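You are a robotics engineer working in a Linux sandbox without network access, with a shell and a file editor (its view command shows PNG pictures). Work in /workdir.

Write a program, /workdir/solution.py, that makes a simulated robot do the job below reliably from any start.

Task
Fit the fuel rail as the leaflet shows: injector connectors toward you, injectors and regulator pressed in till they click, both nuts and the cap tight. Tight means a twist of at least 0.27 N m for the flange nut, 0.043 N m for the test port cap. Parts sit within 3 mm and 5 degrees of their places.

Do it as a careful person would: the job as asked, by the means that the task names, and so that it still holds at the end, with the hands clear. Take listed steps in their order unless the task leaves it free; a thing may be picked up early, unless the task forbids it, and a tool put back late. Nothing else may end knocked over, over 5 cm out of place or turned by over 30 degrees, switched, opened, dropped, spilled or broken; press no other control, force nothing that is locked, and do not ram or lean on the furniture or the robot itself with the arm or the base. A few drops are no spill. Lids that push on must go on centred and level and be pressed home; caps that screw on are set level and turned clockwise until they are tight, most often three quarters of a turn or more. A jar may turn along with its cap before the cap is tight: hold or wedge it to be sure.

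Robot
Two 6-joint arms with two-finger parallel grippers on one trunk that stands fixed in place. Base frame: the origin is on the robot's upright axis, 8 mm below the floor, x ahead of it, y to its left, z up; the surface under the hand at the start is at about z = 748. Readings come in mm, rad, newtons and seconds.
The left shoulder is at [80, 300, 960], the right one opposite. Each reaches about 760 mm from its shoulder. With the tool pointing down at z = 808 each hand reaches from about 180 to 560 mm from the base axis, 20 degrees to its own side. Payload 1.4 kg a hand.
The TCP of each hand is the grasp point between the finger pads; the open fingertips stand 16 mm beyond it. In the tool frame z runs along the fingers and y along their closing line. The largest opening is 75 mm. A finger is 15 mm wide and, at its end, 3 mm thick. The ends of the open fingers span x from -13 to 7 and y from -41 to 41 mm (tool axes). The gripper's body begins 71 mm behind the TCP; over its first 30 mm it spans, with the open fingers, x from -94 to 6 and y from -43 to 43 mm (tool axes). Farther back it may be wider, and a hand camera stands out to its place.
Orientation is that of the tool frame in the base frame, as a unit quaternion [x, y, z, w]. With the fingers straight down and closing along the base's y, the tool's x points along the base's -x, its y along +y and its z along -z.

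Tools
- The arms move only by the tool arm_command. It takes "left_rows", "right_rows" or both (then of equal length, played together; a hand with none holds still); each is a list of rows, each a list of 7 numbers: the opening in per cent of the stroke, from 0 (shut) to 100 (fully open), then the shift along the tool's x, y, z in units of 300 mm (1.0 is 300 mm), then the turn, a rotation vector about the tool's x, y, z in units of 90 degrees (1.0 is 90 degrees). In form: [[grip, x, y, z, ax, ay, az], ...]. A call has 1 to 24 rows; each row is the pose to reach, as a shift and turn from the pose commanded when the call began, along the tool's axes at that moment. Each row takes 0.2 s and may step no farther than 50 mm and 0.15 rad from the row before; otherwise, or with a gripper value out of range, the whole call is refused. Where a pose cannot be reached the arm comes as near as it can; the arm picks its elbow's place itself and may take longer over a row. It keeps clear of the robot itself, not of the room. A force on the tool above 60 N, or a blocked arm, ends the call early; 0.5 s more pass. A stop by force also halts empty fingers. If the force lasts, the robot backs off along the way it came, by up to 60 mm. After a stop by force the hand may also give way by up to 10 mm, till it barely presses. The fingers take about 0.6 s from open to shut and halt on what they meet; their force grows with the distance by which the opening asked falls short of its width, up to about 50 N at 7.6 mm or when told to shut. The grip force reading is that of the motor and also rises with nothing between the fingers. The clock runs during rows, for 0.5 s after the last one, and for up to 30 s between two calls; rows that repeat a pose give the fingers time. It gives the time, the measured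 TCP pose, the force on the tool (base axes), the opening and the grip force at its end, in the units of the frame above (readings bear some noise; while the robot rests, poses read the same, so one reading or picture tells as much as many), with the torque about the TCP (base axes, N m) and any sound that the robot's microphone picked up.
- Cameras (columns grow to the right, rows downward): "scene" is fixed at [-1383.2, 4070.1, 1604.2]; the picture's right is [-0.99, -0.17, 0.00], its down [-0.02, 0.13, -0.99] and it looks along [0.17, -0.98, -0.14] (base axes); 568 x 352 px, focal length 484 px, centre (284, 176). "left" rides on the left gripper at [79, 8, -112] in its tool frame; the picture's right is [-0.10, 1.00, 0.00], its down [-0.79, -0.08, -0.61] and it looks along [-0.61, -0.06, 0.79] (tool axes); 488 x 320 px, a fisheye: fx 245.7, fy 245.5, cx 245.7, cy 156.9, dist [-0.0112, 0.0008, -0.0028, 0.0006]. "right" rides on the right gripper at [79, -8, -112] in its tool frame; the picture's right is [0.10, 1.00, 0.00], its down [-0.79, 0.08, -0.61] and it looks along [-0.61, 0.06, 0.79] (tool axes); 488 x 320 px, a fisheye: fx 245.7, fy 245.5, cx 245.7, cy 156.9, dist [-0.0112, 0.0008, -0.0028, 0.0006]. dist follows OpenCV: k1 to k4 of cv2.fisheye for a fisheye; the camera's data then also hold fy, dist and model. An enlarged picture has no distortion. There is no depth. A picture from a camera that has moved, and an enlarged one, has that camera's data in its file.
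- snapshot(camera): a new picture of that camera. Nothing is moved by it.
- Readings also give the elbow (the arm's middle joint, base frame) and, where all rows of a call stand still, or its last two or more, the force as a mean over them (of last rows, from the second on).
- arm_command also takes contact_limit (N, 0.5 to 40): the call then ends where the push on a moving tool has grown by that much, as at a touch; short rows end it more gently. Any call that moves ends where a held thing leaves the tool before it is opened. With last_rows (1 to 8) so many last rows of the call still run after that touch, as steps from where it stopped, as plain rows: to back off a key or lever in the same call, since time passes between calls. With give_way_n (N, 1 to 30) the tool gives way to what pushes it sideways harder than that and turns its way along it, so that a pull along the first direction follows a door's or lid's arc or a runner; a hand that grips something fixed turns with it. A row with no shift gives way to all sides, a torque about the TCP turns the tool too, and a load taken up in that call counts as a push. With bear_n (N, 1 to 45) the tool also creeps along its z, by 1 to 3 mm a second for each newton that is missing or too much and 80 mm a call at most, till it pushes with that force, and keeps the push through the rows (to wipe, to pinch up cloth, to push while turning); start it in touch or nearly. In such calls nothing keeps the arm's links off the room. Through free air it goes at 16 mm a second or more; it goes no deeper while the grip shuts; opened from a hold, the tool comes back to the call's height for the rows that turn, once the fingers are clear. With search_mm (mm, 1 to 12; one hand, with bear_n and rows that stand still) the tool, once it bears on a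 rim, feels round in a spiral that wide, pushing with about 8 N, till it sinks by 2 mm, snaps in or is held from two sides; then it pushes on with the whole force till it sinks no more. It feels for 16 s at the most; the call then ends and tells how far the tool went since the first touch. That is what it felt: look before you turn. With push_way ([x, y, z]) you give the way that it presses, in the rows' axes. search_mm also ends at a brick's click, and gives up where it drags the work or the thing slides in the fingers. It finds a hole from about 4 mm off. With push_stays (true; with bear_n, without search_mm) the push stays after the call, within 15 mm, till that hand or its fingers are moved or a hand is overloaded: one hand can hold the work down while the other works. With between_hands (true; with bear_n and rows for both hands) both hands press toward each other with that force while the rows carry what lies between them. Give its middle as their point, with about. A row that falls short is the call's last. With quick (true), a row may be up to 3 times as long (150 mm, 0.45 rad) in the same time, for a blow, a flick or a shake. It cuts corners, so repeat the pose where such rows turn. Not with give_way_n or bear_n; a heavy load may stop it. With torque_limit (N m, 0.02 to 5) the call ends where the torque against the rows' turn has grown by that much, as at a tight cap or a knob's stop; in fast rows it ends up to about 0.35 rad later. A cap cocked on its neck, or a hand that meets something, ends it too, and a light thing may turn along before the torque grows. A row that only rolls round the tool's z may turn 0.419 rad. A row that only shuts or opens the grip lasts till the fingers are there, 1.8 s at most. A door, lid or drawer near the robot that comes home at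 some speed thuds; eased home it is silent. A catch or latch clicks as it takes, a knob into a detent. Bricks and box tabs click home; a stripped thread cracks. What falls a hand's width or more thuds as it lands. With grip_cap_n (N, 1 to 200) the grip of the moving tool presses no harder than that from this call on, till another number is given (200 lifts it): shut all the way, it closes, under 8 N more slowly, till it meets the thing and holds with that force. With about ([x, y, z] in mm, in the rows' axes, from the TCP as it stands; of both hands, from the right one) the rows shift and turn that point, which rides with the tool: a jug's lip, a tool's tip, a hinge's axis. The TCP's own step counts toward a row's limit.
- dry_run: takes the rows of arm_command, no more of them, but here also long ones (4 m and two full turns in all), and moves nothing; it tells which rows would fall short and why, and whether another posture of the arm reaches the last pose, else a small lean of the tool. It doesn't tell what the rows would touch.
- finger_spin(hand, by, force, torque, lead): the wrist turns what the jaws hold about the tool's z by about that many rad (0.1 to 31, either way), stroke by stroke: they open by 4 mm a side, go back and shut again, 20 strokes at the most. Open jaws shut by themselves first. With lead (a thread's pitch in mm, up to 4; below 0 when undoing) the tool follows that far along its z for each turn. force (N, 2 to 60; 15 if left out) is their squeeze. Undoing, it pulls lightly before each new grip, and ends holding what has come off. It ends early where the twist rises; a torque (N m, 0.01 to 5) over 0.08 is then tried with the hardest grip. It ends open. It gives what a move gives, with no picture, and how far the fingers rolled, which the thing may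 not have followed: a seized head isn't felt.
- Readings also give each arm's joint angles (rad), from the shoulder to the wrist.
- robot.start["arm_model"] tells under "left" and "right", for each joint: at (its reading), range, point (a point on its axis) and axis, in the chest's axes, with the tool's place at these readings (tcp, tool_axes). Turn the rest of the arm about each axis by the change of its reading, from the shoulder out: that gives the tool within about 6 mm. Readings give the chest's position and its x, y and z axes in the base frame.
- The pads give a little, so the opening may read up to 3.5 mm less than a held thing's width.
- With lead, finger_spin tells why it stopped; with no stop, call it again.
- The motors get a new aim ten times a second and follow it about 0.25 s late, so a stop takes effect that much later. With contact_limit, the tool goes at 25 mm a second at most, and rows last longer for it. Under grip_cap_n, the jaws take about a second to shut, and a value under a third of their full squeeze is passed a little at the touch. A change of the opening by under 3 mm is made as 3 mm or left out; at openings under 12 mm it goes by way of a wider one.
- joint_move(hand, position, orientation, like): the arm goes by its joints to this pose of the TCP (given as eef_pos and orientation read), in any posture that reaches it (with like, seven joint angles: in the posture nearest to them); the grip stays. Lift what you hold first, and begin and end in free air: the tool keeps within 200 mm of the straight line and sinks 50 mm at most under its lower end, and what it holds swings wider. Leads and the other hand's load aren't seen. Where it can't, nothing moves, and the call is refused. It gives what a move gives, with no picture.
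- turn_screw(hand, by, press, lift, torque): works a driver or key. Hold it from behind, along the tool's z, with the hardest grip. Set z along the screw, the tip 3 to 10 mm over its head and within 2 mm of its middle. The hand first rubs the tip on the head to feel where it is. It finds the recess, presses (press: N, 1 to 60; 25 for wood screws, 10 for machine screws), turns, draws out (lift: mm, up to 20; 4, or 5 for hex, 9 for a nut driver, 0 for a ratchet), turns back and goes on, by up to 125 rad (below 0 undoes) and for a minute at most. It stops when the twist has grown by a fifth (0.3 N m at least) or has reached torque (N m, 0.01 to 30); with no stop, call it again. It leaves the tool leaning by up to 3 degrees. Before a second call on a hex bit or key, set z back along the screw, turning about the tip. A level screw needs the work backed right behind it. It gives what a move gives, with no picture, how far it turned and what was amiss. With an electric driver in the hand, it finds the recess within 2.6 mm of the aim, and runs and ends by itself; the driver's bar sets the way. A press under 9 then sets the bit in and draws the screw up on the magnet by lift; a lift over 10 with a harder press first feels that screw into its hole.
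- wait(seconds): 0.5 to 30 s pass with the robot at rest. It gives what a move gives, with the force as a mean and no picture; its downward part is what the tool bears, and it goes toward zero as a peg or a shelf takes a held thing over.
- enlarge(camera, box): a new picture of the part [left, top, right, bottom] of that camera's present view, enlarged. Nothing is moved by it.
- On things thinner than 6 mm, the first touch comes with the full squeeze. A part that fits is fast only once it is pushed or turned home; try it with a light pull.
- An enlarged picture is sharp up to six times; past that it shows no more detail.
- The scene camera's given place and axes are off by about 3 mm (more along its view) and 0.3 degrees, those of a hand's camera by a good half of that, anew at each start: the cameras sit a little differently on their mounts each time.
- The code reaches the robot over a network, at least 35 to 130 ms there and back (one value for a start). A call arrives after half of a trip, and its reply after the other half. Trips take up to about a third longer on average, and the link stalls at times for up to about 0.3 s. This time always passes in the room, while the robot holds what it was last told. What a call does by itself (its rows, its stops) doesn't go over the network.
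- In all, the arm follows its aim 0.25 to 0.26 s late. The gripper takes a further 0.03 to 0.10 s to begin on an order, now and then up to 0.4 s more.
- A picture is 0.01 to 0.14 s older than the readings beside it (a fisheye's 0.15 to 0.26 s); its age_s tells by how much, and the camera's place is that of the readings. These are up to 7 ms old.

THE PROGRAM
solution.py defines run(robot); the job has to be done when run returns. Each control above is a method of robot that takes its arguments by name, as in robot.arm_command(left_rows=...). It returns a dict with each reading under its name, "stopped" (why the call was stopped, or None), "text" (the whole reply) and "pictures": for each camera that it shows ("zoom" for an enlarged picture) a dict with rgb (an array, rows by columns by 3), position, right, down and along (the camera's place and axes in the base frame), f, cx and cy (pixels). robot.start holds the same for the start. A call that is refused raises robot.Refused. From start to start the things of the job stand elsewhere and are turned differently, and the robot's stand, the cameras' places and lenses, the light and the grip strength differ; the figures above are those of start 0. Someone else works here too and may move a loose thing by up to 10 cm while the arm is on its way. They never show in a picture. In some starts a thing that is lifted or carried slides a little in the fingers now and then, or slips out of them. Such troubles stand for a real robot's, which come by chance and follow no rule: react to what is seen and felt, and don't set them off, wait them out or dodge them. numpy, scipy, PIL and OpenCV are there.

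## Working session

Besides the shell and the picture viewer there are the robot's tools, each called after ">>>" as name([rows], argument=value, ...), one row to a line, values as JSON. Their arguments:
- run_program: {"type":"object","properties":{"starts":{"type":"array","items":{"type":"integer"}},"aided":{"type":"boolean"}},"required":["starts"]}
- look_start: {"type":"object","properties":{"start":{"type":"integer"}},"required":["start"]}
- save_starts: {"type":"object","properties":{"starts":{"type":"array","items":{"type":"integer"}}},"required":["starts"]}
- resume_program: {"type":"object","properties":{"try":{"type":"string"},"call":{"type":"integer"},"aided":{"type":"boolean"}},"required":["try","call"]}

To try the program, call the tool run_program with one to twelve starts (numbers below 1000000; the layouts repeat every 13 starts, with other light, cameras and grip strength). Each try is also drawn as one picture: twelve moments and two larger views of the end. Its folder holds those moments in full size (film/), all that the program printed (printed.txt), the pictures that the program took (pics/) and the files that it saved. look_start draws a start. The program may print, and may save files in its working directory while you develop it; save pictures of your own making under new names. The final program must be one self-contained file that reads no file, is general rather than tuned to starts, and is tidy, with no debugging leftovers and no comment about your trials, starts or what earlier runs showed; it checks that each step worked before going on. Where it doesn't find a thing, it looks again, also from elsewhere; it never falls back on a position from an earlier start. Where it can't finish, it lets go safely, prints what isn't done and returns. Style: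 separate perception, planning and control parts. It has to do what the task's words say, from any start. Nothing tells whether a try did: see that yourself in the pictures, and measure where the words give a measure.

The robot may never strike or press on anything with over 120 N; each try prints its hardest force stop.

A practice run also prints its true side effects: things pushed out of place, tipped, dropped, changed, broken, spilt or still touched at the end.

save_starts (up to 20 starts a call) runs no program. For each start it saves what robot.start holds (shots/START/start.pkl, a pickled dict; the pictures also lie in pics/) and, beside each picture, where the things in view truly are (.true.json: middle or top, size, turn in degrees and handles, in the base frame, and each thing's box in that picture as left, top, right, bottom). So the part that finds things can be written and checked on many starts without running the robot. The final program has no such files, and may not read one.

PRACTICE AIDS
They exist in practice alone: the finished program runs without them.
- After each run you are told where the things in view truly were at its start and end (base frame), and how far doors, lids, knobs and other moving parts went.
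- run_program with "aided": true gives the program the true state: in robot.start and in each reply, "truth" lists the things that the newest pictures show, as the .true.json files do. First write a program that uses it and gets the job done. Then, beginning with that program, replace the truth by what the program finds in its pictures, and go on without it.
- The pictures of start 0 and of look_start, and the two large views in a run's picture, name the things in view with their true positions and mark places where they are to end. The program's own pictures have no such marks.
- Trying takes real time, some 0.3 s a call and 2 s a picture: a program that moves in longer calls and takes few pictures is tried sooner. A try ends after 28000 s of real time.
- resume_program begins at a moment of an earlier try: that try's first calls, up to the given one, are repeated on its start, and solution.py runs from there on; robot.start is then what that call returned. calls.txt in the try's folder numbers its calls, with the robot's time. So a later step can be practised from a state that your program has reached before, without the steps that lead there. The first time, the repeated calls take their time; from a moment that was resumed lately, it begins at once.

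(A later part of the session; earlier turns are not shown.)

```bash
cd /workdir && cat src/h_grasping.py
```

```text
# Points of the pad, in the tool frame, that may be laid on a part's axis.
FRONT_CORNER, PAD_TIP, BACK_CORNER = (3.3, 0, 12.5), (1, 0, 12.5), (-2.8, 0, 12.3)
PAD_MIDDLE, PAD_DEEP = (0, 0, 10), (-2, 0, 5)
BACK_OFF, HOVER = 40.0, 14.0
STICK_TILT = 25 * DEG    # of the hand to the driver, for reaching over the manifold
SIDE_GAPS = (9.0, 6.0, 3.5)
ROUND = ('seal', 'spacer', 'nut', 'cap', 'regulator')
THREADED, LONG = ('nut', 'cap'), ('rail', 'driver')


def pinches(kind):
    """Rows of place, axes (y along the closing line), width, pad points, greatest tilt and cost."""
    level, edge = np.eye(3), (FRONT_CORNER, PAD_TIP, BACK_CORNER)
    return {
        'seal': [(9.0 * Z, level, 23.8, None, 50, 0)],
        'nut': [(7.8 * Z, level, 14.0, None, 50, 0)],
        'cap': [(12 * Z, level, 14.4, None, 90, 0)],
        'spacer': [(18 * Z, level, 19.0, None, 90, 0)],
        'regulator': [(35.8 * Z, level, 34.2, None, 100, 0), (27.5 * Z, level, 39.6, (PAD_MIDDLE, PAD_DEEP), 150, 0.3),
                      (5.5 * Z, level, 12.8, edge, 180, 0.8)],
        'injector': [(z * Z, level, 22.4, (FRONT_CORNER, PAD_MIDDLE, BACK_CORNER), 165, cost)
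                     for z, cost in ((25, 0.15), (31, 0.05), (40, 0), (51, 0.1))]
        + [((-8.65, 0, 47.8), rot(2, np.pi / 2), 39.7, (PAD_MIDDLE, PAD_DEEP), 100, 0.1),
           (72 * Z, level, 15.6, (PAD_TIP,), 90, 2.5), (11 * Z, level, 12.8, edge, 180, 0.6),
           ((-21, 0, 47.8), rot(0, np.pi / 2), 13.8, edge, 180, 0.5), ((-21, 0, 47.8), level, 17.0, edge, 180, 0.3)],
        'rail': [((0, y, 24.5), rot(2, np.pi / 2), 21.5, (PAD_MIDDLE if 30 < abs(y) < 60 else PAD_DEEP,), 70, abs(y) / 70)
                 for y in (-62, -45, -28, -15, 0, 15, 28, 45, 62)]
        + [((0, y, 24.5), rot(1, lean * DEG) @ rot(2, np.pi / 2), 24.3, (PAD_MIDDLE,), 70, 0.95)
           for y in (-20, 0, 20) for lean in (-45, 45)],
        'driver': [(115 * Z, rot(2, flat * np.pi / 3), 26.8, (PAD_MIDDLE,), 50, 0) for flat in range(3)],
    }[kind]


def tilted_grip(place, axes, pad, tilt, turns):
    """Tool poses that lay a pad point on a place, tilted about the closing line and turned about z."""
    pad = (1 + 3.3 * np.clip(np.sin(tilt), -1, 0.7), 0, 12.5) if pad is None else pad
    return pose(place, axes @ rot(2, turns) @ rot(1, np.pi - tilt)) @ pose(-np.array(pad))


class Grips:
    """The ways to hold a part: poses of the tool in its frame, [way, turn about a round part's axis]."""

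    TURNS = np.arange(0, 360, 15) * DEG

    def __init__(self, tools, widths, costs):
        self.tools, self.widths, self.costs = np.array(tools), np.array(widths), np.array(costs)

    @staticmethod
    @lru_cache(maxsize=None)
    def of(kind, scale):
        part, rows = make(kind, np.eye(4), scale), []
        for place, axes, width, pads, most, cost in pinches(kind):
            turns = Grips.TURNS if length(place[:2]) == 0 and kind not in LONG else np.array([0, np.pi])
            fingers = hand_balls(width * scale + np.array([3, 12, 21])).reshape(-1, 4)
            for tilt in np.arange(-most, most + 1, 15 if most > 100 else 10 if most > 50 else 5) * DEG:
                for pad in pads or [None]:
                    tools = tilted_grip(scale * np.array(place), axes, pad, tilt, turns)
                    balls = placed(tools, fingers)
                    gaps = (part.distance(balls[..., :3].reshape(-1, 3)).reshape(len(tools), -1) - fingers[:, 3]).min(axis=1)
                    fault = cost + 0.15 * (pad in (FRONT_CORNER, BACK_CORNER)) + (kind == 'driver') * abs(tilt - STICK_TILT)
                    ways = [tools][:int(gaps.min() > 1.3)] if kind in ROUND else tools[gaps > 1.3, None]
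                    rows += [(way, width * scale, fault) for way in ways]
        return Grips(*zip(*rows))

    def with_held(self, tool, width, firm):
        """These ways and, as the last one, that in which the part is being held."""
        way = pose(axes=rot(2, Grips.TURNS[:self.tools.shape[1]])) @ tool
        return Grips([*self.tools, way], [*self.widths, width], [*self.costs, 0 if firm else 1])


def padded_hand(opening):
    """The bulk of the hand, with more to spare the farther from the fingertips."""
    balls = hand_balls(opening)
    balls[..., 3] += 0.045 * (16 - balls[..., 2])
    return balls


def reach_cost(margin):
    return np.where(margin < JOINT_MARGIN, np.inf, 4 * np.maximum(0.2 - margin, 0))


def opened(tools, gap):
    """The poses for fingers that stand off by gap: drawn back so that the lower one keeps its height."""
    back = gap * np.minimum(np.abs(tools[..., 2, 1]) / np.maximum(-tools[..., 2, 2], 0.1), 1.2)
    return tools @ pose(-np.multiply.outer(back, Z))


def rate_stances(world, model, tools, widths, things, lift):
    """The cost of each tool pose, with its way in along the fingers and its way up, and its best opening."""
    def room_at(stops, rows, opening):
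        room = np.full(len(rows), 6.0)
        for stop in stops:
            free = room > 0
            balls = arm_balls(model, model.solve(stop[rows[free]])[0], padded_hand(opening[free]))
            room[free] = np.minimum(room[free], world.clearance(balls, things, 6))
        return room

    backed, lifted = tools @ pose(-BACK_OFF * Z), shifted(tools, lift * Z)
    base = reach_cost(model.solve(np.stack([tools, backed, lifted]))[1].min(axis=0))
    rows = np.flatnonzero(np.isfinite(base) & (place_of(backed)[:, 0] > 200))
    shut = room_at([tools, shifted(tools, lift / 2 * Z), lifted], rows, widths[rows])
    rows, shut = rows[shut > 0.3], shut[shut > 0.3]
    costs, openings = np.full(len(tools), np.inf), np.zeros(len(tools))
    for gap, squeeze in zip(SIDE_GAPS, (0, 0.15, 0.5)):
        stops = [opened(tools, gap), tools @ pose(-BACK_OFF / 2 * Z), backed]
        room = np.minimum(shut, room_at(stops, rows, widths[rows] + 2 * gap))
        cost = base[rows] + squeeze + np.where(room > 0.3, 0.3 * np.maximum(3 - room, 0), np.inf)
        better = cost < costs[rows]
        costs[rows[better]], openings[rows[better]] = cost[better], widths[rows[better]] + 2 * gap
        again = room < np.minimum(shut, 3)
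        rows, shut = rows[again], shut[again]
    return costs, openings


def evolve(merit, low, high, rounds=6):
    """The best row of parameters between the bounds that a random search finds, with its merit."""
    random, span = np.random.default_rng(0), np.subtract(high, low)
    rows = random.uniform(low, high, (12000, len(span)))
    for size in 0.06 * 0.7 ** np.arange(rounds):
        best = rows[np.argsort(-merit(rows))[:20]]
        rows = np.clip(np.vstack([best, random.normal(np.repeat(best, 25, axis=0), size * span)]), low, high)
    merits = merit(rows)
    return rows[merits.argmax()], merits.max()


class Snatch:
    """The best use of one pinch on a part in a narrow place; the fingers may come in askew and turn the part."""

    def __init__(self, world, model, part, pinch):
        self.world, self.model, self.part = world, model, part
        self.place, self.axes, width, _, most, self.cost = pinch
        self.width = width * part.scale
        row, self.merit = evolve(self._merits, (-3, -np.pi, -most * DEG, -2.8, 10, -0.6, 3),
                                 (3, np.pi, most * DEG, 3.3, 15, 0.6, 12))
        (self.take_grip,), (self.held_grip,) = self._grips(row[None])
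        self.opening = self.width + 2 * row[-1]

    def _grips(self, rows):
        along, turn, tilt, pad_x, pad_z, skew, _ = rows.T
        turn = turn if length(self.place[:2]) == 0 else np.pi * (turn > 0)
        frames = pose(self.part.scale * (self.place + np.outer(along, Z)), self.axes @ rot(2, turn))
        hands = pose(axes=rot(1, np.pi - tilt)) @ pose(-np.outer(pad_x, X) - np.outer(pad_z, Z))
        return frames @ pose(axes=rot(0, skew)) @ hands, frames @ hands

    def _own_gap(self, tools, openings):
        balls = placed(tools, hand_balls(openings)[..., :-len(BODY_BALLS), :])
        return (self.part.distance(balls[..., :3].reshape(-1, 3), 20).reshape(balls.shape[:2]) - balls[..., 3]).min(axis=1)

    def _merits(self, rows):
        takes, holds = (self.part.frame @ grips for grips in self._grips(rows))
        stops = np.stack([opened(takes, rows[:, -1]), takes @ pose(-BACK_OFF / 2 * Z), takes, shifted(takes, 24 * Z),
                          takes @ pose(-BACK_OFF * Z)])
        q, margins = self.model.solve(stops)
        merits = margins.min(axis=0) - 1000
        fair = np.flatnonzero((margins.min(axis=0) > 0.8 * JOINT_MARGIN) & (axis_of(takes)[:, 2] < 0))[:900]
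        if len(fair):
            *_, pad_z, skew, gap = rows[fair].T
            openings = self.width + 2 * np.outer((1, 1, 0, 0), gap)
            balls = arm_balls(self.model, q[:4, fair], padded_hand(openings))
            room = self.world.clearance(balls, self.world.without(self.part), 3).min(axis=0)
            astride = self._own_gap(stops[0, fair], openings[0])
            lack = np.minimum([room, astride - 2, self._own_gap(holds[fair], self.width + 3) - 1], 0).sum(axis=0)
            merits[fair] = (0.6 * room + 0.3 * np.minimum(astride, 4) - 4 * skew ** 2 - 0.2 * np.maximum(pad_z - 12.5, 0)
                            - self.cost + 8 * lack)
        return merits


def press_stance(world, model, start, spot, opening, things):
    """The cost, the tool pose and the point of the tool for pressing down on a spot with the fingertips."""
    tilts = np.arange(-30, 61, 10) * DEG
    tips = np.repeat([(1 + 5 * np.sign(tilt), 0, 16) for tilt in tilts], 24, axis=0)
    tools = np.concatenate([tilted_grip(spot, np.eye(3), tip, tilt, np.arange(24) * np.pi / 12)
                            for tilt, tip in zip(tilts, tips[::24])])
    q, margins = model.solve(np.stack([tools, shifted(tools, 10 * Z), tools @ pose(-BACK_OFF * Z)]))
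    room = world.clearance(arm_balls(model, q, padded_hand(opening)), things, 8).min(axis=0)
    costs = (reach_cost(margins.min(axis=0)) + np.where(room > 1, 0.1 * (8 - room), np.inf)
             + 0.5 * model.kinematics.sag(q[0]) + travel_length(start, q[0]) / 2000)
    return costs.min(), tools[costs.argmin()], tips[costs.argmin()]


class Crank:
    """A hand's swing about an upright thread: the tool's first pose from the part's foot, and the clockwise span."""

    ANGLES = np.arange(48) * 7.5 * DEG

    def __init__(self, world, model, part, seat, held=None):
        """Begins with the held grip, if one is given; else with the grip that allows the widest swing."""
        self.opening = pinches(part.kind)[0][2] * part.scale + 13
        grips = Grips.of(part.kind, round(part.scale, 3)).tools[:, :1] if held is None else held[None, None]
        tools = pose(axes=rot(2, -self.ANGLES)) @ grips
        stops = [shifted(tools, place_of(seat.frame)), shifted(tools, part.place),
                 shifted(tools, part.place) @ pose(-BACK_OFF / 2 * Z)]
        q, margins = model.solve(np.stack(stops))
        room = world.clearance(arm_balls(model, q, padded_hand(self.opening)), world.without(part), 4).min(axis=0)
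        ease = np.minimum((margins.min(axis=0) - JOINT_MARGIN) / 0.15, room / 4)
        ease = np.minimum.accumulate([np.roll(ease, -steps, axis=1) for steps in range(17)], axis=0)
        spans = self.ANGLES[(ease[1:] > 0).sum(axis=0)]
        merits = spans + 0.3 * np.clip(ease[[0, 8]], 0, 1).mean(axis=0) - 0.5 * axis_of(tools)[..., 2]
        best = np.unravel_index(merits.argmax() if held is None else 0, merits.shape)
        self.grip, self.span, self.merit = tools[best], spans[best], merits[best]

    def tools(self, foot, angles=0.0, lead=0.0):
        """The tool's poses at these angles, going down by lead for each turn."""
        return pose(foot - np.multiply.outer(angles * lead / (2 * np.pi), Z), rot(2, -angles)) @ self.grip


def lying_injector(side):
    """The pose of an injector that lies on one side with its middle over the origin."""
    return pose((-40, 0, 11.2), rot(1, np.pi / 2) @ rot(2, side * 95.5 * DEG))


def flat_spots(world, part, radius):
    """Free, level places between and on the things."""
    others, spots = world.without(part), level_grid((260, -600), (620, 600), 12, 0)
    spots = world.ground(spots[world.over_table(spots)])
    rims = world.ground((spots[:, None] + ring_points(radius, [0], 8)).reshape(-1, 3)).reshape(len(spots), 8, 3)
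    spots = spots[(np.abs(rims[..., 2] - spots[:, 2:]).max(axis=1) < 1.5) & (world.manifold.distance(spots) > 3)]
    room = np.min([thing.distance(spots + 30 * Z, 100) for thing in others if 'block' not in thing.kind], axis=0)
    for block in world.of_kind('seal block', 'parts block'):
        bumps = [thing.place for thing in load_of(block)]
        holes = block.point(INJECTOR_HOLES if block.kind == 'seal block' else [REGULATOR_HOLE])
        room = np.minimum(room, length(spots[:, None] - np.vstack([bumps, holes] if radius < 30 else bumps)).min(axis=1) + 8)
    spots, room = spots[room > radius + 18], room[room > radius + 18]
    return spots[summits(spots, np.minimum(room, radius + 50) / 150 + 3 - length(spots[:, :2] - (360, 0)) / 300, 85, 12)]


class Berth:
    """A pose at which a part may be set down, at a fee; it goes by depth into or onto its host."""

    def __init__(self, frame, fee=0.0, host=None, depth=0.0):
        self.frame, self.fee, self.host, self.depth = frame, fee, host, depth

    @property
    def mouth(self):
        return place_of(self.frame) + self.depth * Z

    def holds(self, part):
        """Whether the part is in this berth, however far it is turned or pushed home."""
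        offset = part.place - place_of(self.frame)
        return self.depth > 0 and length(offset[:2]) < 5 and -5 < offset[2] < self.depth and axis_of(part.frame)[2] > 0.94


def stations(world, part, seat):
    """Berths at which a part may be put down to be taken up anew."""
    scale, yaws = world.scale, pose(axes=rot(2, np.arange(12) * np.pi / 6))

    def lying(rests, fee):
        return [Berth(pose(spot) @ yaw @ pose(scale * place_of(rest), axes_of(rest)), fee)
                for spot in flat_spots(world, part, 34) for rest in rests for yaw in yaws]

    def empty(place):
        return all(length((thing.place - place)[:2]) > 25 for thing in world.of_kind(part.kind) if thing is not part)

    if part.kind == 'injector':
        holes = [(block, block.point(hole - NOZZLE * Z), 0.9) for block in world.of_kind('seal block')
                 for hole in INJECTOR_HOLES]
        holes += [(world.manifold, place, 0.4 if length(place - place_of(seat.frame)) > 5 else -0.4)
                  for place in world.manifold.point(SEATS['injector'])]
        return lying([lying_injector(side) for side in (-1, 1)], 0.1) + [
            Berth(pose(place) @ yaw, fee, host, seat.depth) for host, place, fee in holes if empty(place) for yaw in yaws]
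    if part.kind == 'regulator':
        return lying([pose((-27.5, 0, 19.8), rot(1, np.pi / 2))], 1.0) + [
            Berth(pose(block.point(REGULATOR_HOLE - SPIGOT * Z)), 0.3, block, seat.depth)
            for block in world.of_kind('parts block')]
    if part.kind == 'rail':
        rails = [part.at(shifted(part.frame, shift) @ pose(axes=rot(2, turn * DEG)))
                 for shift in level_grid((-90, -40), (60, 40), 30, 0) for turn in (0, 170, 180, 190)]
        return [Berth(rail.frame, 0.5) for rail in rails if world.over_table(rail.point(np.outer(BOSS_Y, Y))).all()
                and min(thing.distance(rail.balls()[:, :3]).min() for thing in world.without(part)) > 18][::3]
    return [Berth(pose(spot) @ yaw, 0.1) for spot in flat_spots(world, part, 15) for yaw in yaws[:1 + (part.kind == 'nut')]]


class Hop:
    """One arm takes a part up in one grip and sets it down at a berth."""

    def __init__(self, side, width, firm, take, put, berth):
        self.side, self.width, self.firm, self.berth = side, width, firm, berth
        (self.take_grip, self.take_opening), (self.put_grip, self.put_opening) = take, put
        self.held_grip = self.take_grip


class Relay:
    """Finds the cheapest chain of hops that brings a part to one of some berths, the goals.

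    Costs are first guessed from reach alone, and worked out only for the places of the best chain.
    """

    def __init__(self, world, models, part, goals, held=None):
        """held: the side, the tool's pose in the part's frame, the width and firmness, if the part is in a hand."""
        self.world, self.models, self.part, self.goals = world, models, part, goals
        self.grips = Grips.of(part.kind, round(part.scale, 3))
        if held:
            self.grips = self.grips.with_held(*held[1:])
        self.berths, self.rated = [], {}
        self.costs = {side: np.zeros((0, len(self.grips.costs))) for side in models}
        self._add([Berth(part.frame, depth=10), *goals])
        for side in models if held else ():
            self.costs[side][0], self.rated[side, 0] = np.inf, np.zeros((2, len(self.grips.costs)), int)
            self.costs[side][0, -1] = 0 if side == held[0] else np.inf

    def _guess(self, side, frame):
        tools = frame @ self.grips.tools
        costs = np.full(tools.shape[:2], np.inf)
        fair = (axis_of(tools)[..., 2] < 0.1) & (length(place_of(tools) - self.models[side].kinematics.base) < 790)
        fair[fair] = (placed(tools[fair], BODY_BALLS) @ [0, 0, 1, -1]).min(axis=-1) > self.world.table + 5
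        tilt = angle_between(axis_of(tools[fair]), -Z)
        costs[fair] = (reach_cost(self.models[side].solve(tools[fair])[1]) + 0.3 * tilt ** 2
                       + 0.6 * np.abs(axis_of(tools[fair], 1)[:, 2]))
        return costs

    def _add(self, berths):
        self.berths += berths
        for side, costs in self.costs.items():
            self.costs[side] = np.vstack([costs] + [self._guess(side, berth.frame).min(axis=1) for berth in berths])

    def _rate(self, side, place):
        frame, model = self.berths[place].frame, self.models[side]
        costs = self._guess(side, frame)
        openings = np.zeros(costs.shape)
        ways, turns = np.nonzero(np.isfinite(costs))
        tools = frame @ self.grips.tools[ways, turns]
        exact, openings[ways, turns] = rate_stances(self.world, model, tools, self.grips.widths[ways],
                                                    self.world.without(self.part), self.berths[place].depth + HOVER)
        q, margins = model.solve(tools)
        pressed = place == 1 and self.part.kind in ('injector', 'regulator')
        costs[ways, turns] += exact - reach_cost(margins) + 0.2 * pressed * model.kinematics.sag(q)
        if self.part.kind == 'nut' and place == 0:
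            costs[:, np.arange(len(Grips.TURNS)) % 4 > 0] = np.inf
        if self.part.kind in THREADED and place == 1:
            stroke = np.cumprod([np.roll(costs, turns, axis=1) < 1.5 for turns in range(1, 9)], axis=0)
            costs += np.tensordot([0.6, 0.4, 0.3, 0.2, 0.05, 0.05, 0.05, 0.05], 1 - stroke, 1)
        best = costs.argmin(axis=1)
        self.costs[side][place] = costs.min(axis=1)
        self.rated[side, place] = best, openings[np.arange(len(best)), best]

    def _chain(self):
        """The cheapest chain by the present costs, as rows of side, way, place and next place."""
        fees = np.array([berth.fee for berth in self.berths])
        to_go = np.full(len(fees), np.inf)
        to_go[1:1 + len(self.goals)] = 0
        steps = {}
        for _ in range(5):
            for side, costs in self.costs.items():
                onward = costs + (to_go + fees)[:, None]
                onward[0] = np.inf
                goals = onward.argmin(axis=0)
                total = 1 + costs + onward.min(axis=0) + self.grips.costs
                ways, least = total.argmin(axis=1), total.min(axis=1)
                for place in np.flatnonzero(least < to_go):
                    to_go[place], steps[place] = least[place], (side, ways[place], place, goals[ways[place]])
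        chain = [steps[0]] if 0 in steps else []
        while chain and chain[-1][3] in steps:
            chain.append(steps[chain[-1][3]])
        return to_go[0], chain

    def _search(self):
        while True:
            cost, chain = self._chain()
            unrated = [(side, place) for side, _, *places in chain for place in places if (side, place) not in self.rated]
            if not unrated:
                return cost, chain
            self._rate(*min(unrated, key=lambda pair: pair[1]))

    def _stance(self, side, way, place):
        turns, openings = self.rated[side, place]
        return self.grips.tools[way, turns[way]], openings[way]

    def taking_cost(self):
        for side in self.models:
            self._rate(side, 0)
        return min((costs[0] + self.grips.costs).min() for costs in self.costs.values())

    def plan(self, good_enough=2.2):
        """The cost and the hops; none if there is no chain."""
        cost, chain = self._search()
        if cost > good_enough and len(self.goals) == 1 and self.part.kind != 'driver':
            self._add(stations(self.world, self.part, self.berths[1]))
            cost, chain = self._search()
        return cost, [Hop(side, self.grips.widths[way], self.grips.costs[way] < 1, self._stance(side, way, place),
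                          self._stance(side, way, goal), self.berths[goal])
                      for side, way, place, goal in chain]


def plan_hops(world, models, part, goals, held=None):
    """The cost and the hops of the best chain; it begins with a snatch where no common grip will do."""
    cost, hops = Relay(world, models, part, goals, held).plan()
    if held or part.kind in LONG or hops and hops[0].firm:
        return cost, hops
    snatches = [(side, Snatch(world, model, part, pinch)) for side, model in models.items() for pinch in pinches(part.kind)
                if length(part.middle - model.kinematics.base) < 800]
    for side, snatch in sorted(snatches, key=lambda option: -option[1].merit)[:4]:
        dbg('  snatch', side, '%.1f w%.0f' % (snatch.merit, snatch.width / part.scale), length(difference(snatch.take_grip, snatch.held_grip)[3:]) // DEG)  #dev
        if snatch.merit > (0 if hops else -2.5):
            held = side, snatch.held_grip, snatch.width, snatch.cost < 1
            snatched = Relay(world, models, part, goals, held).plan()
            for first in snatched[1][:1]:
                first.take_grip, first.take_opening = snatch.take_grip, snatch.opening
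                return snatched
    return cost, hops


def pointing(azimuth, tilt, roll):
    """The axes of a tool that is tilted from straight down toward an azimuth."""
    return rot(2, azimuth) @ rot(1, np.pi - tilt) @ rot(2, roll)


def unloading_stance(world, model, part, frame, opening):
    """A tool pose that has a part, held at that frame, as low as can be over a free spot; None if there is none."""
    spots, held = flat_spots(world, part, 34), part.at(frame)
    balls = np.vstack([padded_hand(opening), held.balls()])

    def stances(rows):
        tools = pose(axes=pointing(*rows.T[1:])) @ pose(-held.middle)
        heights = 2 - (placed(tools, balls) @ [0, 0, 1, -1]).min(axis=-1)
        return shifted(tools, spots[rows[:, 0].astype(int)] + np.outer(heights, Z)), heights

    def merits(rows):
        tools, heights = stances(rows)
        q, margins = model.solve(np.stack([tools, shifted(tools, HOVER * Z), tools @ pose(-BACK_OFF * Z)]))
        fair = margins.min(axis=0) > JOINT_MARGIN
        fair[fair] = world.clearance(arm_balls(model, q[:, fair], balls), world.without(part), 3).min(axis=0) > 1
        return 1000 * fair - heights

    row, merit = evolve(merits, (0, -2, 0, -2), (len(spots) - 0.01, 2, 1.4, 2)) if len(spots) else (None, 0)
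    return stances(row[None])[0][0] if merit > 0 else None


def ways_out(world, models, part, drift):
    """Straight shifts, with their merits, after which a hand can take a part, however it has turned on the way.

    The part isn't one of the world's things; drift is the way that it has come, and shouldn't go back.
    """
    def ease(shift):
        turns = pose(part.middle + shift, rot(2, np.arange(4) * np.pi / 2 - heading(axis_of(part.frame))))
        return np.mean([Relay(world, models, part.at(frame), []).taking_cost() < 2
                        for frame in turns @ shifted(part.frame, -part.middle)])

    middle, shifts = world.ground(part.middle[None])[0] + 3 * Z, np.arange(0, 401, 10)[:, None, None] * ring_points(1, [0], 72)
    gaps = np.min([thing.distance(middle + shifts.reshape(-1, 3)) for thing in world.solids()], axis=0).reshape(-1, 72)
    free = (np.minimum.accumulate(gaps) > np.clip(gaps[0] - 3, 1, 16)) & (gaps > 26)
    shifts = shifts[free & ((middle + shifts)[..., 0] > 300) & (length(shifts) > 15)]
    shifts = shifts[summits(shifts, 500 - length(shifts), 24, 90)]
    eases = np.array([ease(shift) for shift in shifts])
    merits = (eases > 0) * (10 + 6 * eases - length(shifts) / 80 - 4 * (shifts @ drift < 0))
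    return [(shifts[index], merits[index]) for index in summits(shifts, merits, 70, 5)]


class Shove:
    """The best straight push by the nose of the held driver that takes a part some way along a shift."""

    def __init__(self, world, model, frame, part, shift):
        """frame is the driver's pose in the tool frame; the world holds neither the driver nor the part."""
        self.world, self.model, self.part, self.shift = world, model, part, shift
        centre = np.average(part.balls()[:, :3], axis=0, weights=part.balls()[:, 3] ** 3)
        self.floor, self.travel = world.ground(centre[None])[0], np.clip(length(shift) + 12, 30, 65)
        heights = np.arange(DRIVER_NOSE / 2, 110, 8)
        radii = np.interp(heights, (12, 24, 52, 60), (DRIVER_NOSE, 12, 11, 21))
        self.stick = placed(frame, world.scale * (np.outer(heights, [0, 0, 1, 0]) + np.outer(radii, [0, 0, 0, 1])))
        row, self.merit = evolve(self._merits, (-1.7, 0, -2.1, -0.7, -12, 20, 3.5), (1.7, 1.4, 2.1, 0.7, 12, 65, 11), 9)
        self.stops = self._tools(row[None])[:, 0] @ frame
        self.outcome = self.travel * unit(place_of(self.stops[3] - self.stops[1]))

    def _tools(self, rows):
        """Tool poses above the start, at the start, halfway, at the end and above it."""
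        swerve, aside, back, height = rows.T[3:, :, None]
        way = rot(2, swerve[:, 0]) @ unit(self.shift)
        start = self.floor + aside * np.cross(Z, way) - back * way + (height + self.stick[0, 3]) * Z
        run = (self.travel + 7) * way
        noses = np.stack([start + 36 * Z, start, start + run / 2, start + run, start + run - 8 * way + 36 * Z])
        return shifted(pose(axes=pointing(*rows.T[:3])) @ pose(-self.stick[0, :3]), noses)

    def _merits(self, rows):
        tools = self._tools(rows)
        q, margins = self.model.solve(tools)
        merits = margins.min(axis=0) - 1000
        fair = np.flatnonzero(margins.min(axis=0) > JOINT_MARGIN)[:900]
        if len(fair):
            swerve, aside, back, height = rows[fair].T[3:]
            balls = arm_balls(self.model, q[:, fair], np.vstack([padded_hand(27) + [0, 0, 0, 4], self.stick]))
            room = self.world.clearance(balls, self.world.without(), 4).min(axis=0)
            gap = self.world.clearance(placed(tools[:2, fair], self.stick) + [0, 0, 9, 0], [
                self.part.at(shifted(self.part.frame, 9 * Z))], 7).min(axis=0)
            merits[fair] = (room + 0.5 * gap + 8 * np.minimum([room - 1, gap - 3], 0).sum(axis=0) - 3 * swerve ** 2
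                            - 0.2 * np.abs(aside) - 0.04 * back - 0.25 * height - reach_cost(margins[:, fair].min(axis=0)))
        return merits


def plan_shove(world, models, side, driver, frame, part, drift):
    """The first push of the best way out that the driver, held at that frame, can follow to its end; or None."""
    world, options = copy(world), []
    world.things = world.without(part, driver)[1:]
    for shift, merit in ways_out(world, models, part, drift):
        rest = min(length(shift), 35) * unit(shift)
        first, last = (Shove(world, models[side], frame, part.at(shifted(part.frame, shift - way)), way) for way in (shift, rest))
        dbg('  way', shift, '%.1f %.1f %.1f' % (merit, first.merit, last.merit))  #dev
        if first.merit > -3:
            options.append((merit + min(first.merit, 0) + np.clip(last.merit - 2.5, -8, 0), first))
        if first.merit > 0 and last.merit > 2.5:
            break
    return max(options, key=lambda option: option[0])[1] if options else None
```

```bash
cd /workdir && cat src/j_survey.py
```

```text
# =============================================================================
# The job
# =============================================================================

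LANDMARKS = np.array([(0, y, BOSS_TOP + 1) for y in BOSS_Y] + [(STUD_X, y, STUD_TOP + 1) for y in STUD_Y]
                     + [(x, y, 58.5) for x in (-32, 100) for y in (-170, 0, 170)]
                     + [(-64, y, 7) for y in (-200, 0, 200)])
STOCK = {'seal block': 1, 'parts block': 1, 'stand': 1, 'leaflet': 1, 'rail': 1, 'injector': 4, 'regulator': 1}
# The radius with which a round part shows from afar, and the height of its middle.
BLOBS = {'seal': (11.9, 5), 'spacer': (11.5, 12), 'nut': (9.7, 4), 'cap': (7.8, 8), 'regulator': (19.8, 18)}


class Station:
    """The two arms and what they know of the table: moves them about and makes them look."""

    def __init__(self, robot):
        self.arms = {side: Arm(robot, side) for side in ('left', 'right')}
        self.world = World()
        self.calibration = Calibration({side: arm.model for side, arm in self.arms.items()})
        self.album = []

    @staticmethod
    def parking(arm):
        return np.array([0.45 * arm.kinematics.sign, 0.0, 0.0, 1.35, 0, 0])

    def other(self, arm):
        return next(other for other in self.arms.values() if other is not arm)

    def holder(self):
        return next((arm for arm in self.arms.values() if arm.load), None)

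    def bystanders(self, arm, *left_out):
        """All but the left out things and the arm's own load; also the other arm, if it is at work."""
        other = self.other(arm)
        things = self.world.without(*left_out, *(each.load.part for each in (arm, other) if each.load))
        if other.load:
            things += [other.hand, arm_as_thing(other.model, other.q, BODY_BALLS, 25)]
            things += [other.held] * all(other.load.part is not thing for thing in left_out)
        return things

    def router(self, arm, opening=FULL_OPENING):
        balls = hand_balls(opening)
        if arm.load:
            balls = np.vstack([hand_balls(arm.width), arm.load.part.at(arm.load.frame).balls()])
        return Router(self.world, arm.model, self.bystanders(arm), balls)

    def move(self, arm, q, opening=FULL_OPENING):
        route = self.router(arm, arm.asked).route(arm.intended, q, self.router(arm, opening))
        if route is None:
            note('noway', router=self.router(arm, arm.asked), start=arm.intended, goal=q, arriving=self.router(arm, opening))  #dev
            raise Setback(f'the {arm.side} arm finds no way')
        arm.travel(route, None if arm.load else opening)
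        arm.model.local = ORIGIN

    def park(self, arm):
        if travel_length(arm.q, self.parking(arm)) > 20:
            self.move(arm, self.parking(arm))

    def go(self, arm, q, opening=FULL_OPENING):
        """Takes an arm through free air, and an empty hand to the opening; an idle arm first makes way."""
        if not self.other(arm).load:
            self.park(self.other(arm))
        self.move(arm, q, opening)

    def gauge_camera(self, arm):
        views = []
        for opening in (14, 40, FULL_OPENING):
            arm.grip(opening)
            tips = carry(arm.tool, [(x, y * (opening / 2 + 14), z) for x, z in ((6, -35), (-25, 0), (6, 16))
                                    for y in (-1, 1)])
            views.append((arm.look(tips), arm.width))
        match = fit_mount(arm.model, arm.q, views)
        note('mount', views=views, match=match, mount=arm.model.mount, side=arm.side, q=arm.q)  #dev
        return match

    def sight_manifold(self, arm):
        """Takes and returns a wide picture; if the manifold is in it, that goes into the arms' calibration."""
        pictures, known = [arm.look()], self.calibration.count(arm.side)
        self.album.append((arm, arm.q, pictures[0]))
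        if known:
            marks = self.world.manifold.point(LANDMARKS)
            if np.mean(pictures[0].sees(marks) & (length(marks - pictures[0].eye) < 600)) < 0.3:
                return pictures[0]
            pictures.append(arm.look(marks, 15))
        self.calibration.sight(arm.side, arm.q, pictures)
        found = self.calibration.count(arm.side) > known  #dev
        self.world.manifold = self.calibration.manifold
        dbg('sight', arm.side, found, arm.model.errors[:6] / DEG, arm.model.errors[6:12])  #dev
        note('sight', side=arm.side, q=arm.q, pictures=pictures, found=found, sighting=self.calibration.sightings[-1:])  #dev
        return pictures[0]

    def calibrate(self, arm):
        sign = arm.kinematics.sign
        for q in ([-0.6, 0.35, -0.37, 1.4, 0, -0.3], [-0.8, 0.45, -0.5, 1.4, 0, -0.35], [-0.3, 0.25, -0.2, 1.35, 0, -0.2]):
            arm.travel([np.array(q) * [sign, 1, 1, 1, sign, sign]])
            if self.gauge_camera(arm):
                self.sight_manifold(arm)
            if self.calibration.count(arm.side):
                break
        else:
            raise Setback('the manifold is not to be seen')
        self.world.things = [make('unknown', self.world.manifold.frame, 1.0)]
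        cameras = [arm.model.camera(arm.q)]
        for _ in range(12):
            if self.calibration.count(arm.side) >= 8:
                break
            q, _ = plan_view(self.router(arm), arm.q, self.world.manifold.point(LANDMARKS), (270, 340, 420), cameras)
            self.go(arm, q)
            cameras.append(arm.model.camera(arm.q))
            self.sight_manifold(arm)
        self.park(arm)

    def pictures(self):
        for arm, q, picture in self.album:
            picture.repose(arm.model.camera(q))
        return [picture for _, _, picture in self.album]

    def view(self, points, distances, earlier=(), steepness=0.0, arms=None):
        """Takes the best placed arm to where its camera sees the points, and returns that arm."""
        options = []
        for arm in arms or self.arms.values():
            found = plan_view(self.router(arm), arm.intended, points, distances, earlier, steepness, bool(arm.load))
            if found:
                options.append((found[1] + 0.4 * (travel_length(arm.q, self.parking(arm)) > 20), arm, found[0]))
        if not options:
            raise Setback('there is no view of that place')
        _, arm, q = max(options, key=lambda option: option[0])
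        self.go(arm, q)
        return arm

    def table_points(self, step, centre=ORIGIN, radius=np.inf):
        """A grid on what the arms can reach of the table."""
        points = level_grid((215, -700), (820, 700), step, self.world.table)
        reach = np.min([length(points - arm.kinematics.base) for arm in self.arms.values()], axis=0)
        near = (reach < 800) & (length((points - centre)[:, :2]) < radius)
        return self.world.ground(points[near & (self.world.manifold.local(points)[:, 0] < 240)])

    def cover(self, points, pictures, times, look=Arm.look):
        """Adds pictures until each point shows in so many of them, as far as that can be done."""
        things = self.world.solids()
        points = points[np.all([thing.distance(points) > 6 for thing in things], axis=0)]

        def shown(picture):
            return picture.sees(points, things) & (length(points - picture.eye) < 470)

        counts = sum(map(shown, pictures), np.zeros(len(points), int))
        while (counts < times).any():
            left = points[counts < times]
            seed = left[np.argmax((length(left[:, None] - left) < 130).sum(axis=1))]
            patch = (length(points - seed) < 130) & (counts < times)
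            earlier = [picture.camera for picture in pictures if picture.sees(seed[None], things)[0]]
            try:
                arm = self.view(points[patch][::patch.sum() // 20 + 1], (260, 330, 400), earlier, 0.5)
                pictures.append(look(arm))
                gained = shown(pictures[-1])
            except Setback:
                gained = np.zeros(len(points), bool)
            dbg('patch', seed, patch.sum(), len(left), gained[patch].sum())  #dev
            counts += gained + times * patch * (gained[patch].sum() < max(4, 0.2 * patch.sum()))

    def inspect(self, kind, spot):
        """Looks closely from several sides; the part of that kind at the spot, or None."""
        world, pictures, merit = self.world, [], 0.0
        size, least = SHAPES[kind].size.max() * world.scale, 0.58 if kind in ('seal', 'spacer', 'cap') else 0.46
        points = spot + ring_points(0.15 * size, (0, 0.1 * size), 6)
        while len(pictures) < 2 or 0.3 < merit < 0.62 and len(pictures) < 4:
            try:
                arm = self.view(points, (220, 280, 340), [picture.camera for picture in pictures], 1.2)
            except Setback:
                break
            pictures.append(arm.look(points, 0.55 * size + 8))
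            fit, merit = pose_part(kind, spot, pictures, world.scale, world.solids())
            shown = np.mean([picture.sees(fit.thing.balls()[:, :3], world.solids()) for picture in pictures])
            merit *= min(1, shown / 0.3) * world.has_space_for(fit.thing)
            dbg('inspect', kind, spot, arm.side, 'merit %.2f match %.2f shown %.2f' % (merit, fit.match, shown), fit.count)  #dev
            note('inspect', kind=kind, spot=spot, pictures=pictures, thing=fit.thing, merit=merit, others=world.solids())  #dev
        return world.rested(fit.thing) if merit > least else None

    def spots(self, kind, pictures, centre, radius):
        """Where a part of that kind may be, the likeliest first."""
        world = self.world
        if kind == 'injector':
            spots = green_spots(pictures, world.table, world.solids(), 4)
            return spots[length((spots - centre)[:, :2]) < radius]
        size = np.array(BLOBS[kind]) * world.scale
        places = self.table_points(size[0] / 4.5, centre, radius) + size[1] * Z
        colour = COLOURS[kind][0] if kind in COLOURS else 'dark'
        guesses = []
        for spot in round_spots(pictures, places, size[0], colour, world.solids(), 9):
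            views = best_views(pictures, spot[None], world.solids(), 4)
            guesses += [pose_round(kind, spot, views, world.scale, world.solids())] if views else []
        order = np.argsort([0.02 * rank - merit for rank, (_, merit) in enumerate(guesses)])
        return [guesses[index][0].thing.middle for index in order[:3]]

    def hunt(self, kind, pictures, tried, centre=ORIGIN, radius=np.inf):
        """One more part of that kind that shows in the pictures, or None."""
        for spot in self.spots(kind, pictures, centre, radius):
            if all(length(spot - other) > 15 for other in tried):
                tried.append(spot)
                if thing := self.inspect(kind, spot):
                    return thing
        return None

    def seek(self, kind, near=None):
        """Looks for a lost part round about a place, then all over the table; None if it isn't found."""
        world, pictures, tried = self.world, [], []
        areas = [(near, 50, 2), (near, 140, 2), (near, 140, 4), (ORIGIN, np.inf, 2), (ORIGIN, np.inf, 4)]
        for centre, radius, times in areas[3 * (near is None):]:
            self.cover(self.table_points(25, centre, radius) + 16 * Z, pictures, times)
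            if kind == 'rail':
                part = find_standing(kind, pictures, world.manifold, world.solids())
            else:
                part = pictures and self.hunt(kind, pictures, tried, centre, radius)
            if part:
                return part
        return None

    def survey(self):
        """Finds all that is on the table, with more pictures for as long as something is missing."""
        self.cover(self.table_points(25) + 16 * Z, self.pictures(), 1, self.sight_manifold)
        world, pictures = self.world, self.pictures()
        for times in (0, 2, 3, 5):
            self.cover(self.table_points(25) + 16 * Z, pictures, times)
            for kind in ('seal block', 'parts block', 'rail', 'stand', 'leaflet'):
                if not world.of_kind(kind):
                    others = [world.manifold] + world.of_kind('seal block', 'parts block')
                    thing = find_standing(kind, pictures, world.manifold, others)
                    world.things += [thing, *load_of(thing)] if thing else []
            if world.of_kind('stand') and world.of_kind('leaflet'):
                world.of_kind('unknown')[0].frame = world.manifold.frame @ pose((150, 0, -90))
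            tried = []
            while len(world.of_kind('injector')) < 4 and (thing := self.hunt('injector', pictures, tried)):
                world.things.append(thing)
            for block in world.of_kind('parts block'):
                upright = make('regulator', pose(block.point(REGULATOR_HOLE - SPIGOT * Z)), world.scale)
                views = best_views(pictures, upright.middle[None], world.solids(), 5)
                if not world.of_kind('regulator') and views and settle([upright], views, world.solids())[1] > 0.4:
                    world.things += filter(None, [self.inspect('regulator', upright.middle)])
            if not world.of_kind('regulator'):
                world.things += filter(None, [self.hunt('regulator', pictures, [])])
            missing = [kind for kind, count in STOCK.items() if len(world.of_kind(kind)) < count]
            dbg('missing', missing, len(pictures))  #dev
            if not missing:
                break
        self.album = []
        world.things = world.solids()[1:]
        world.stake_out()
```

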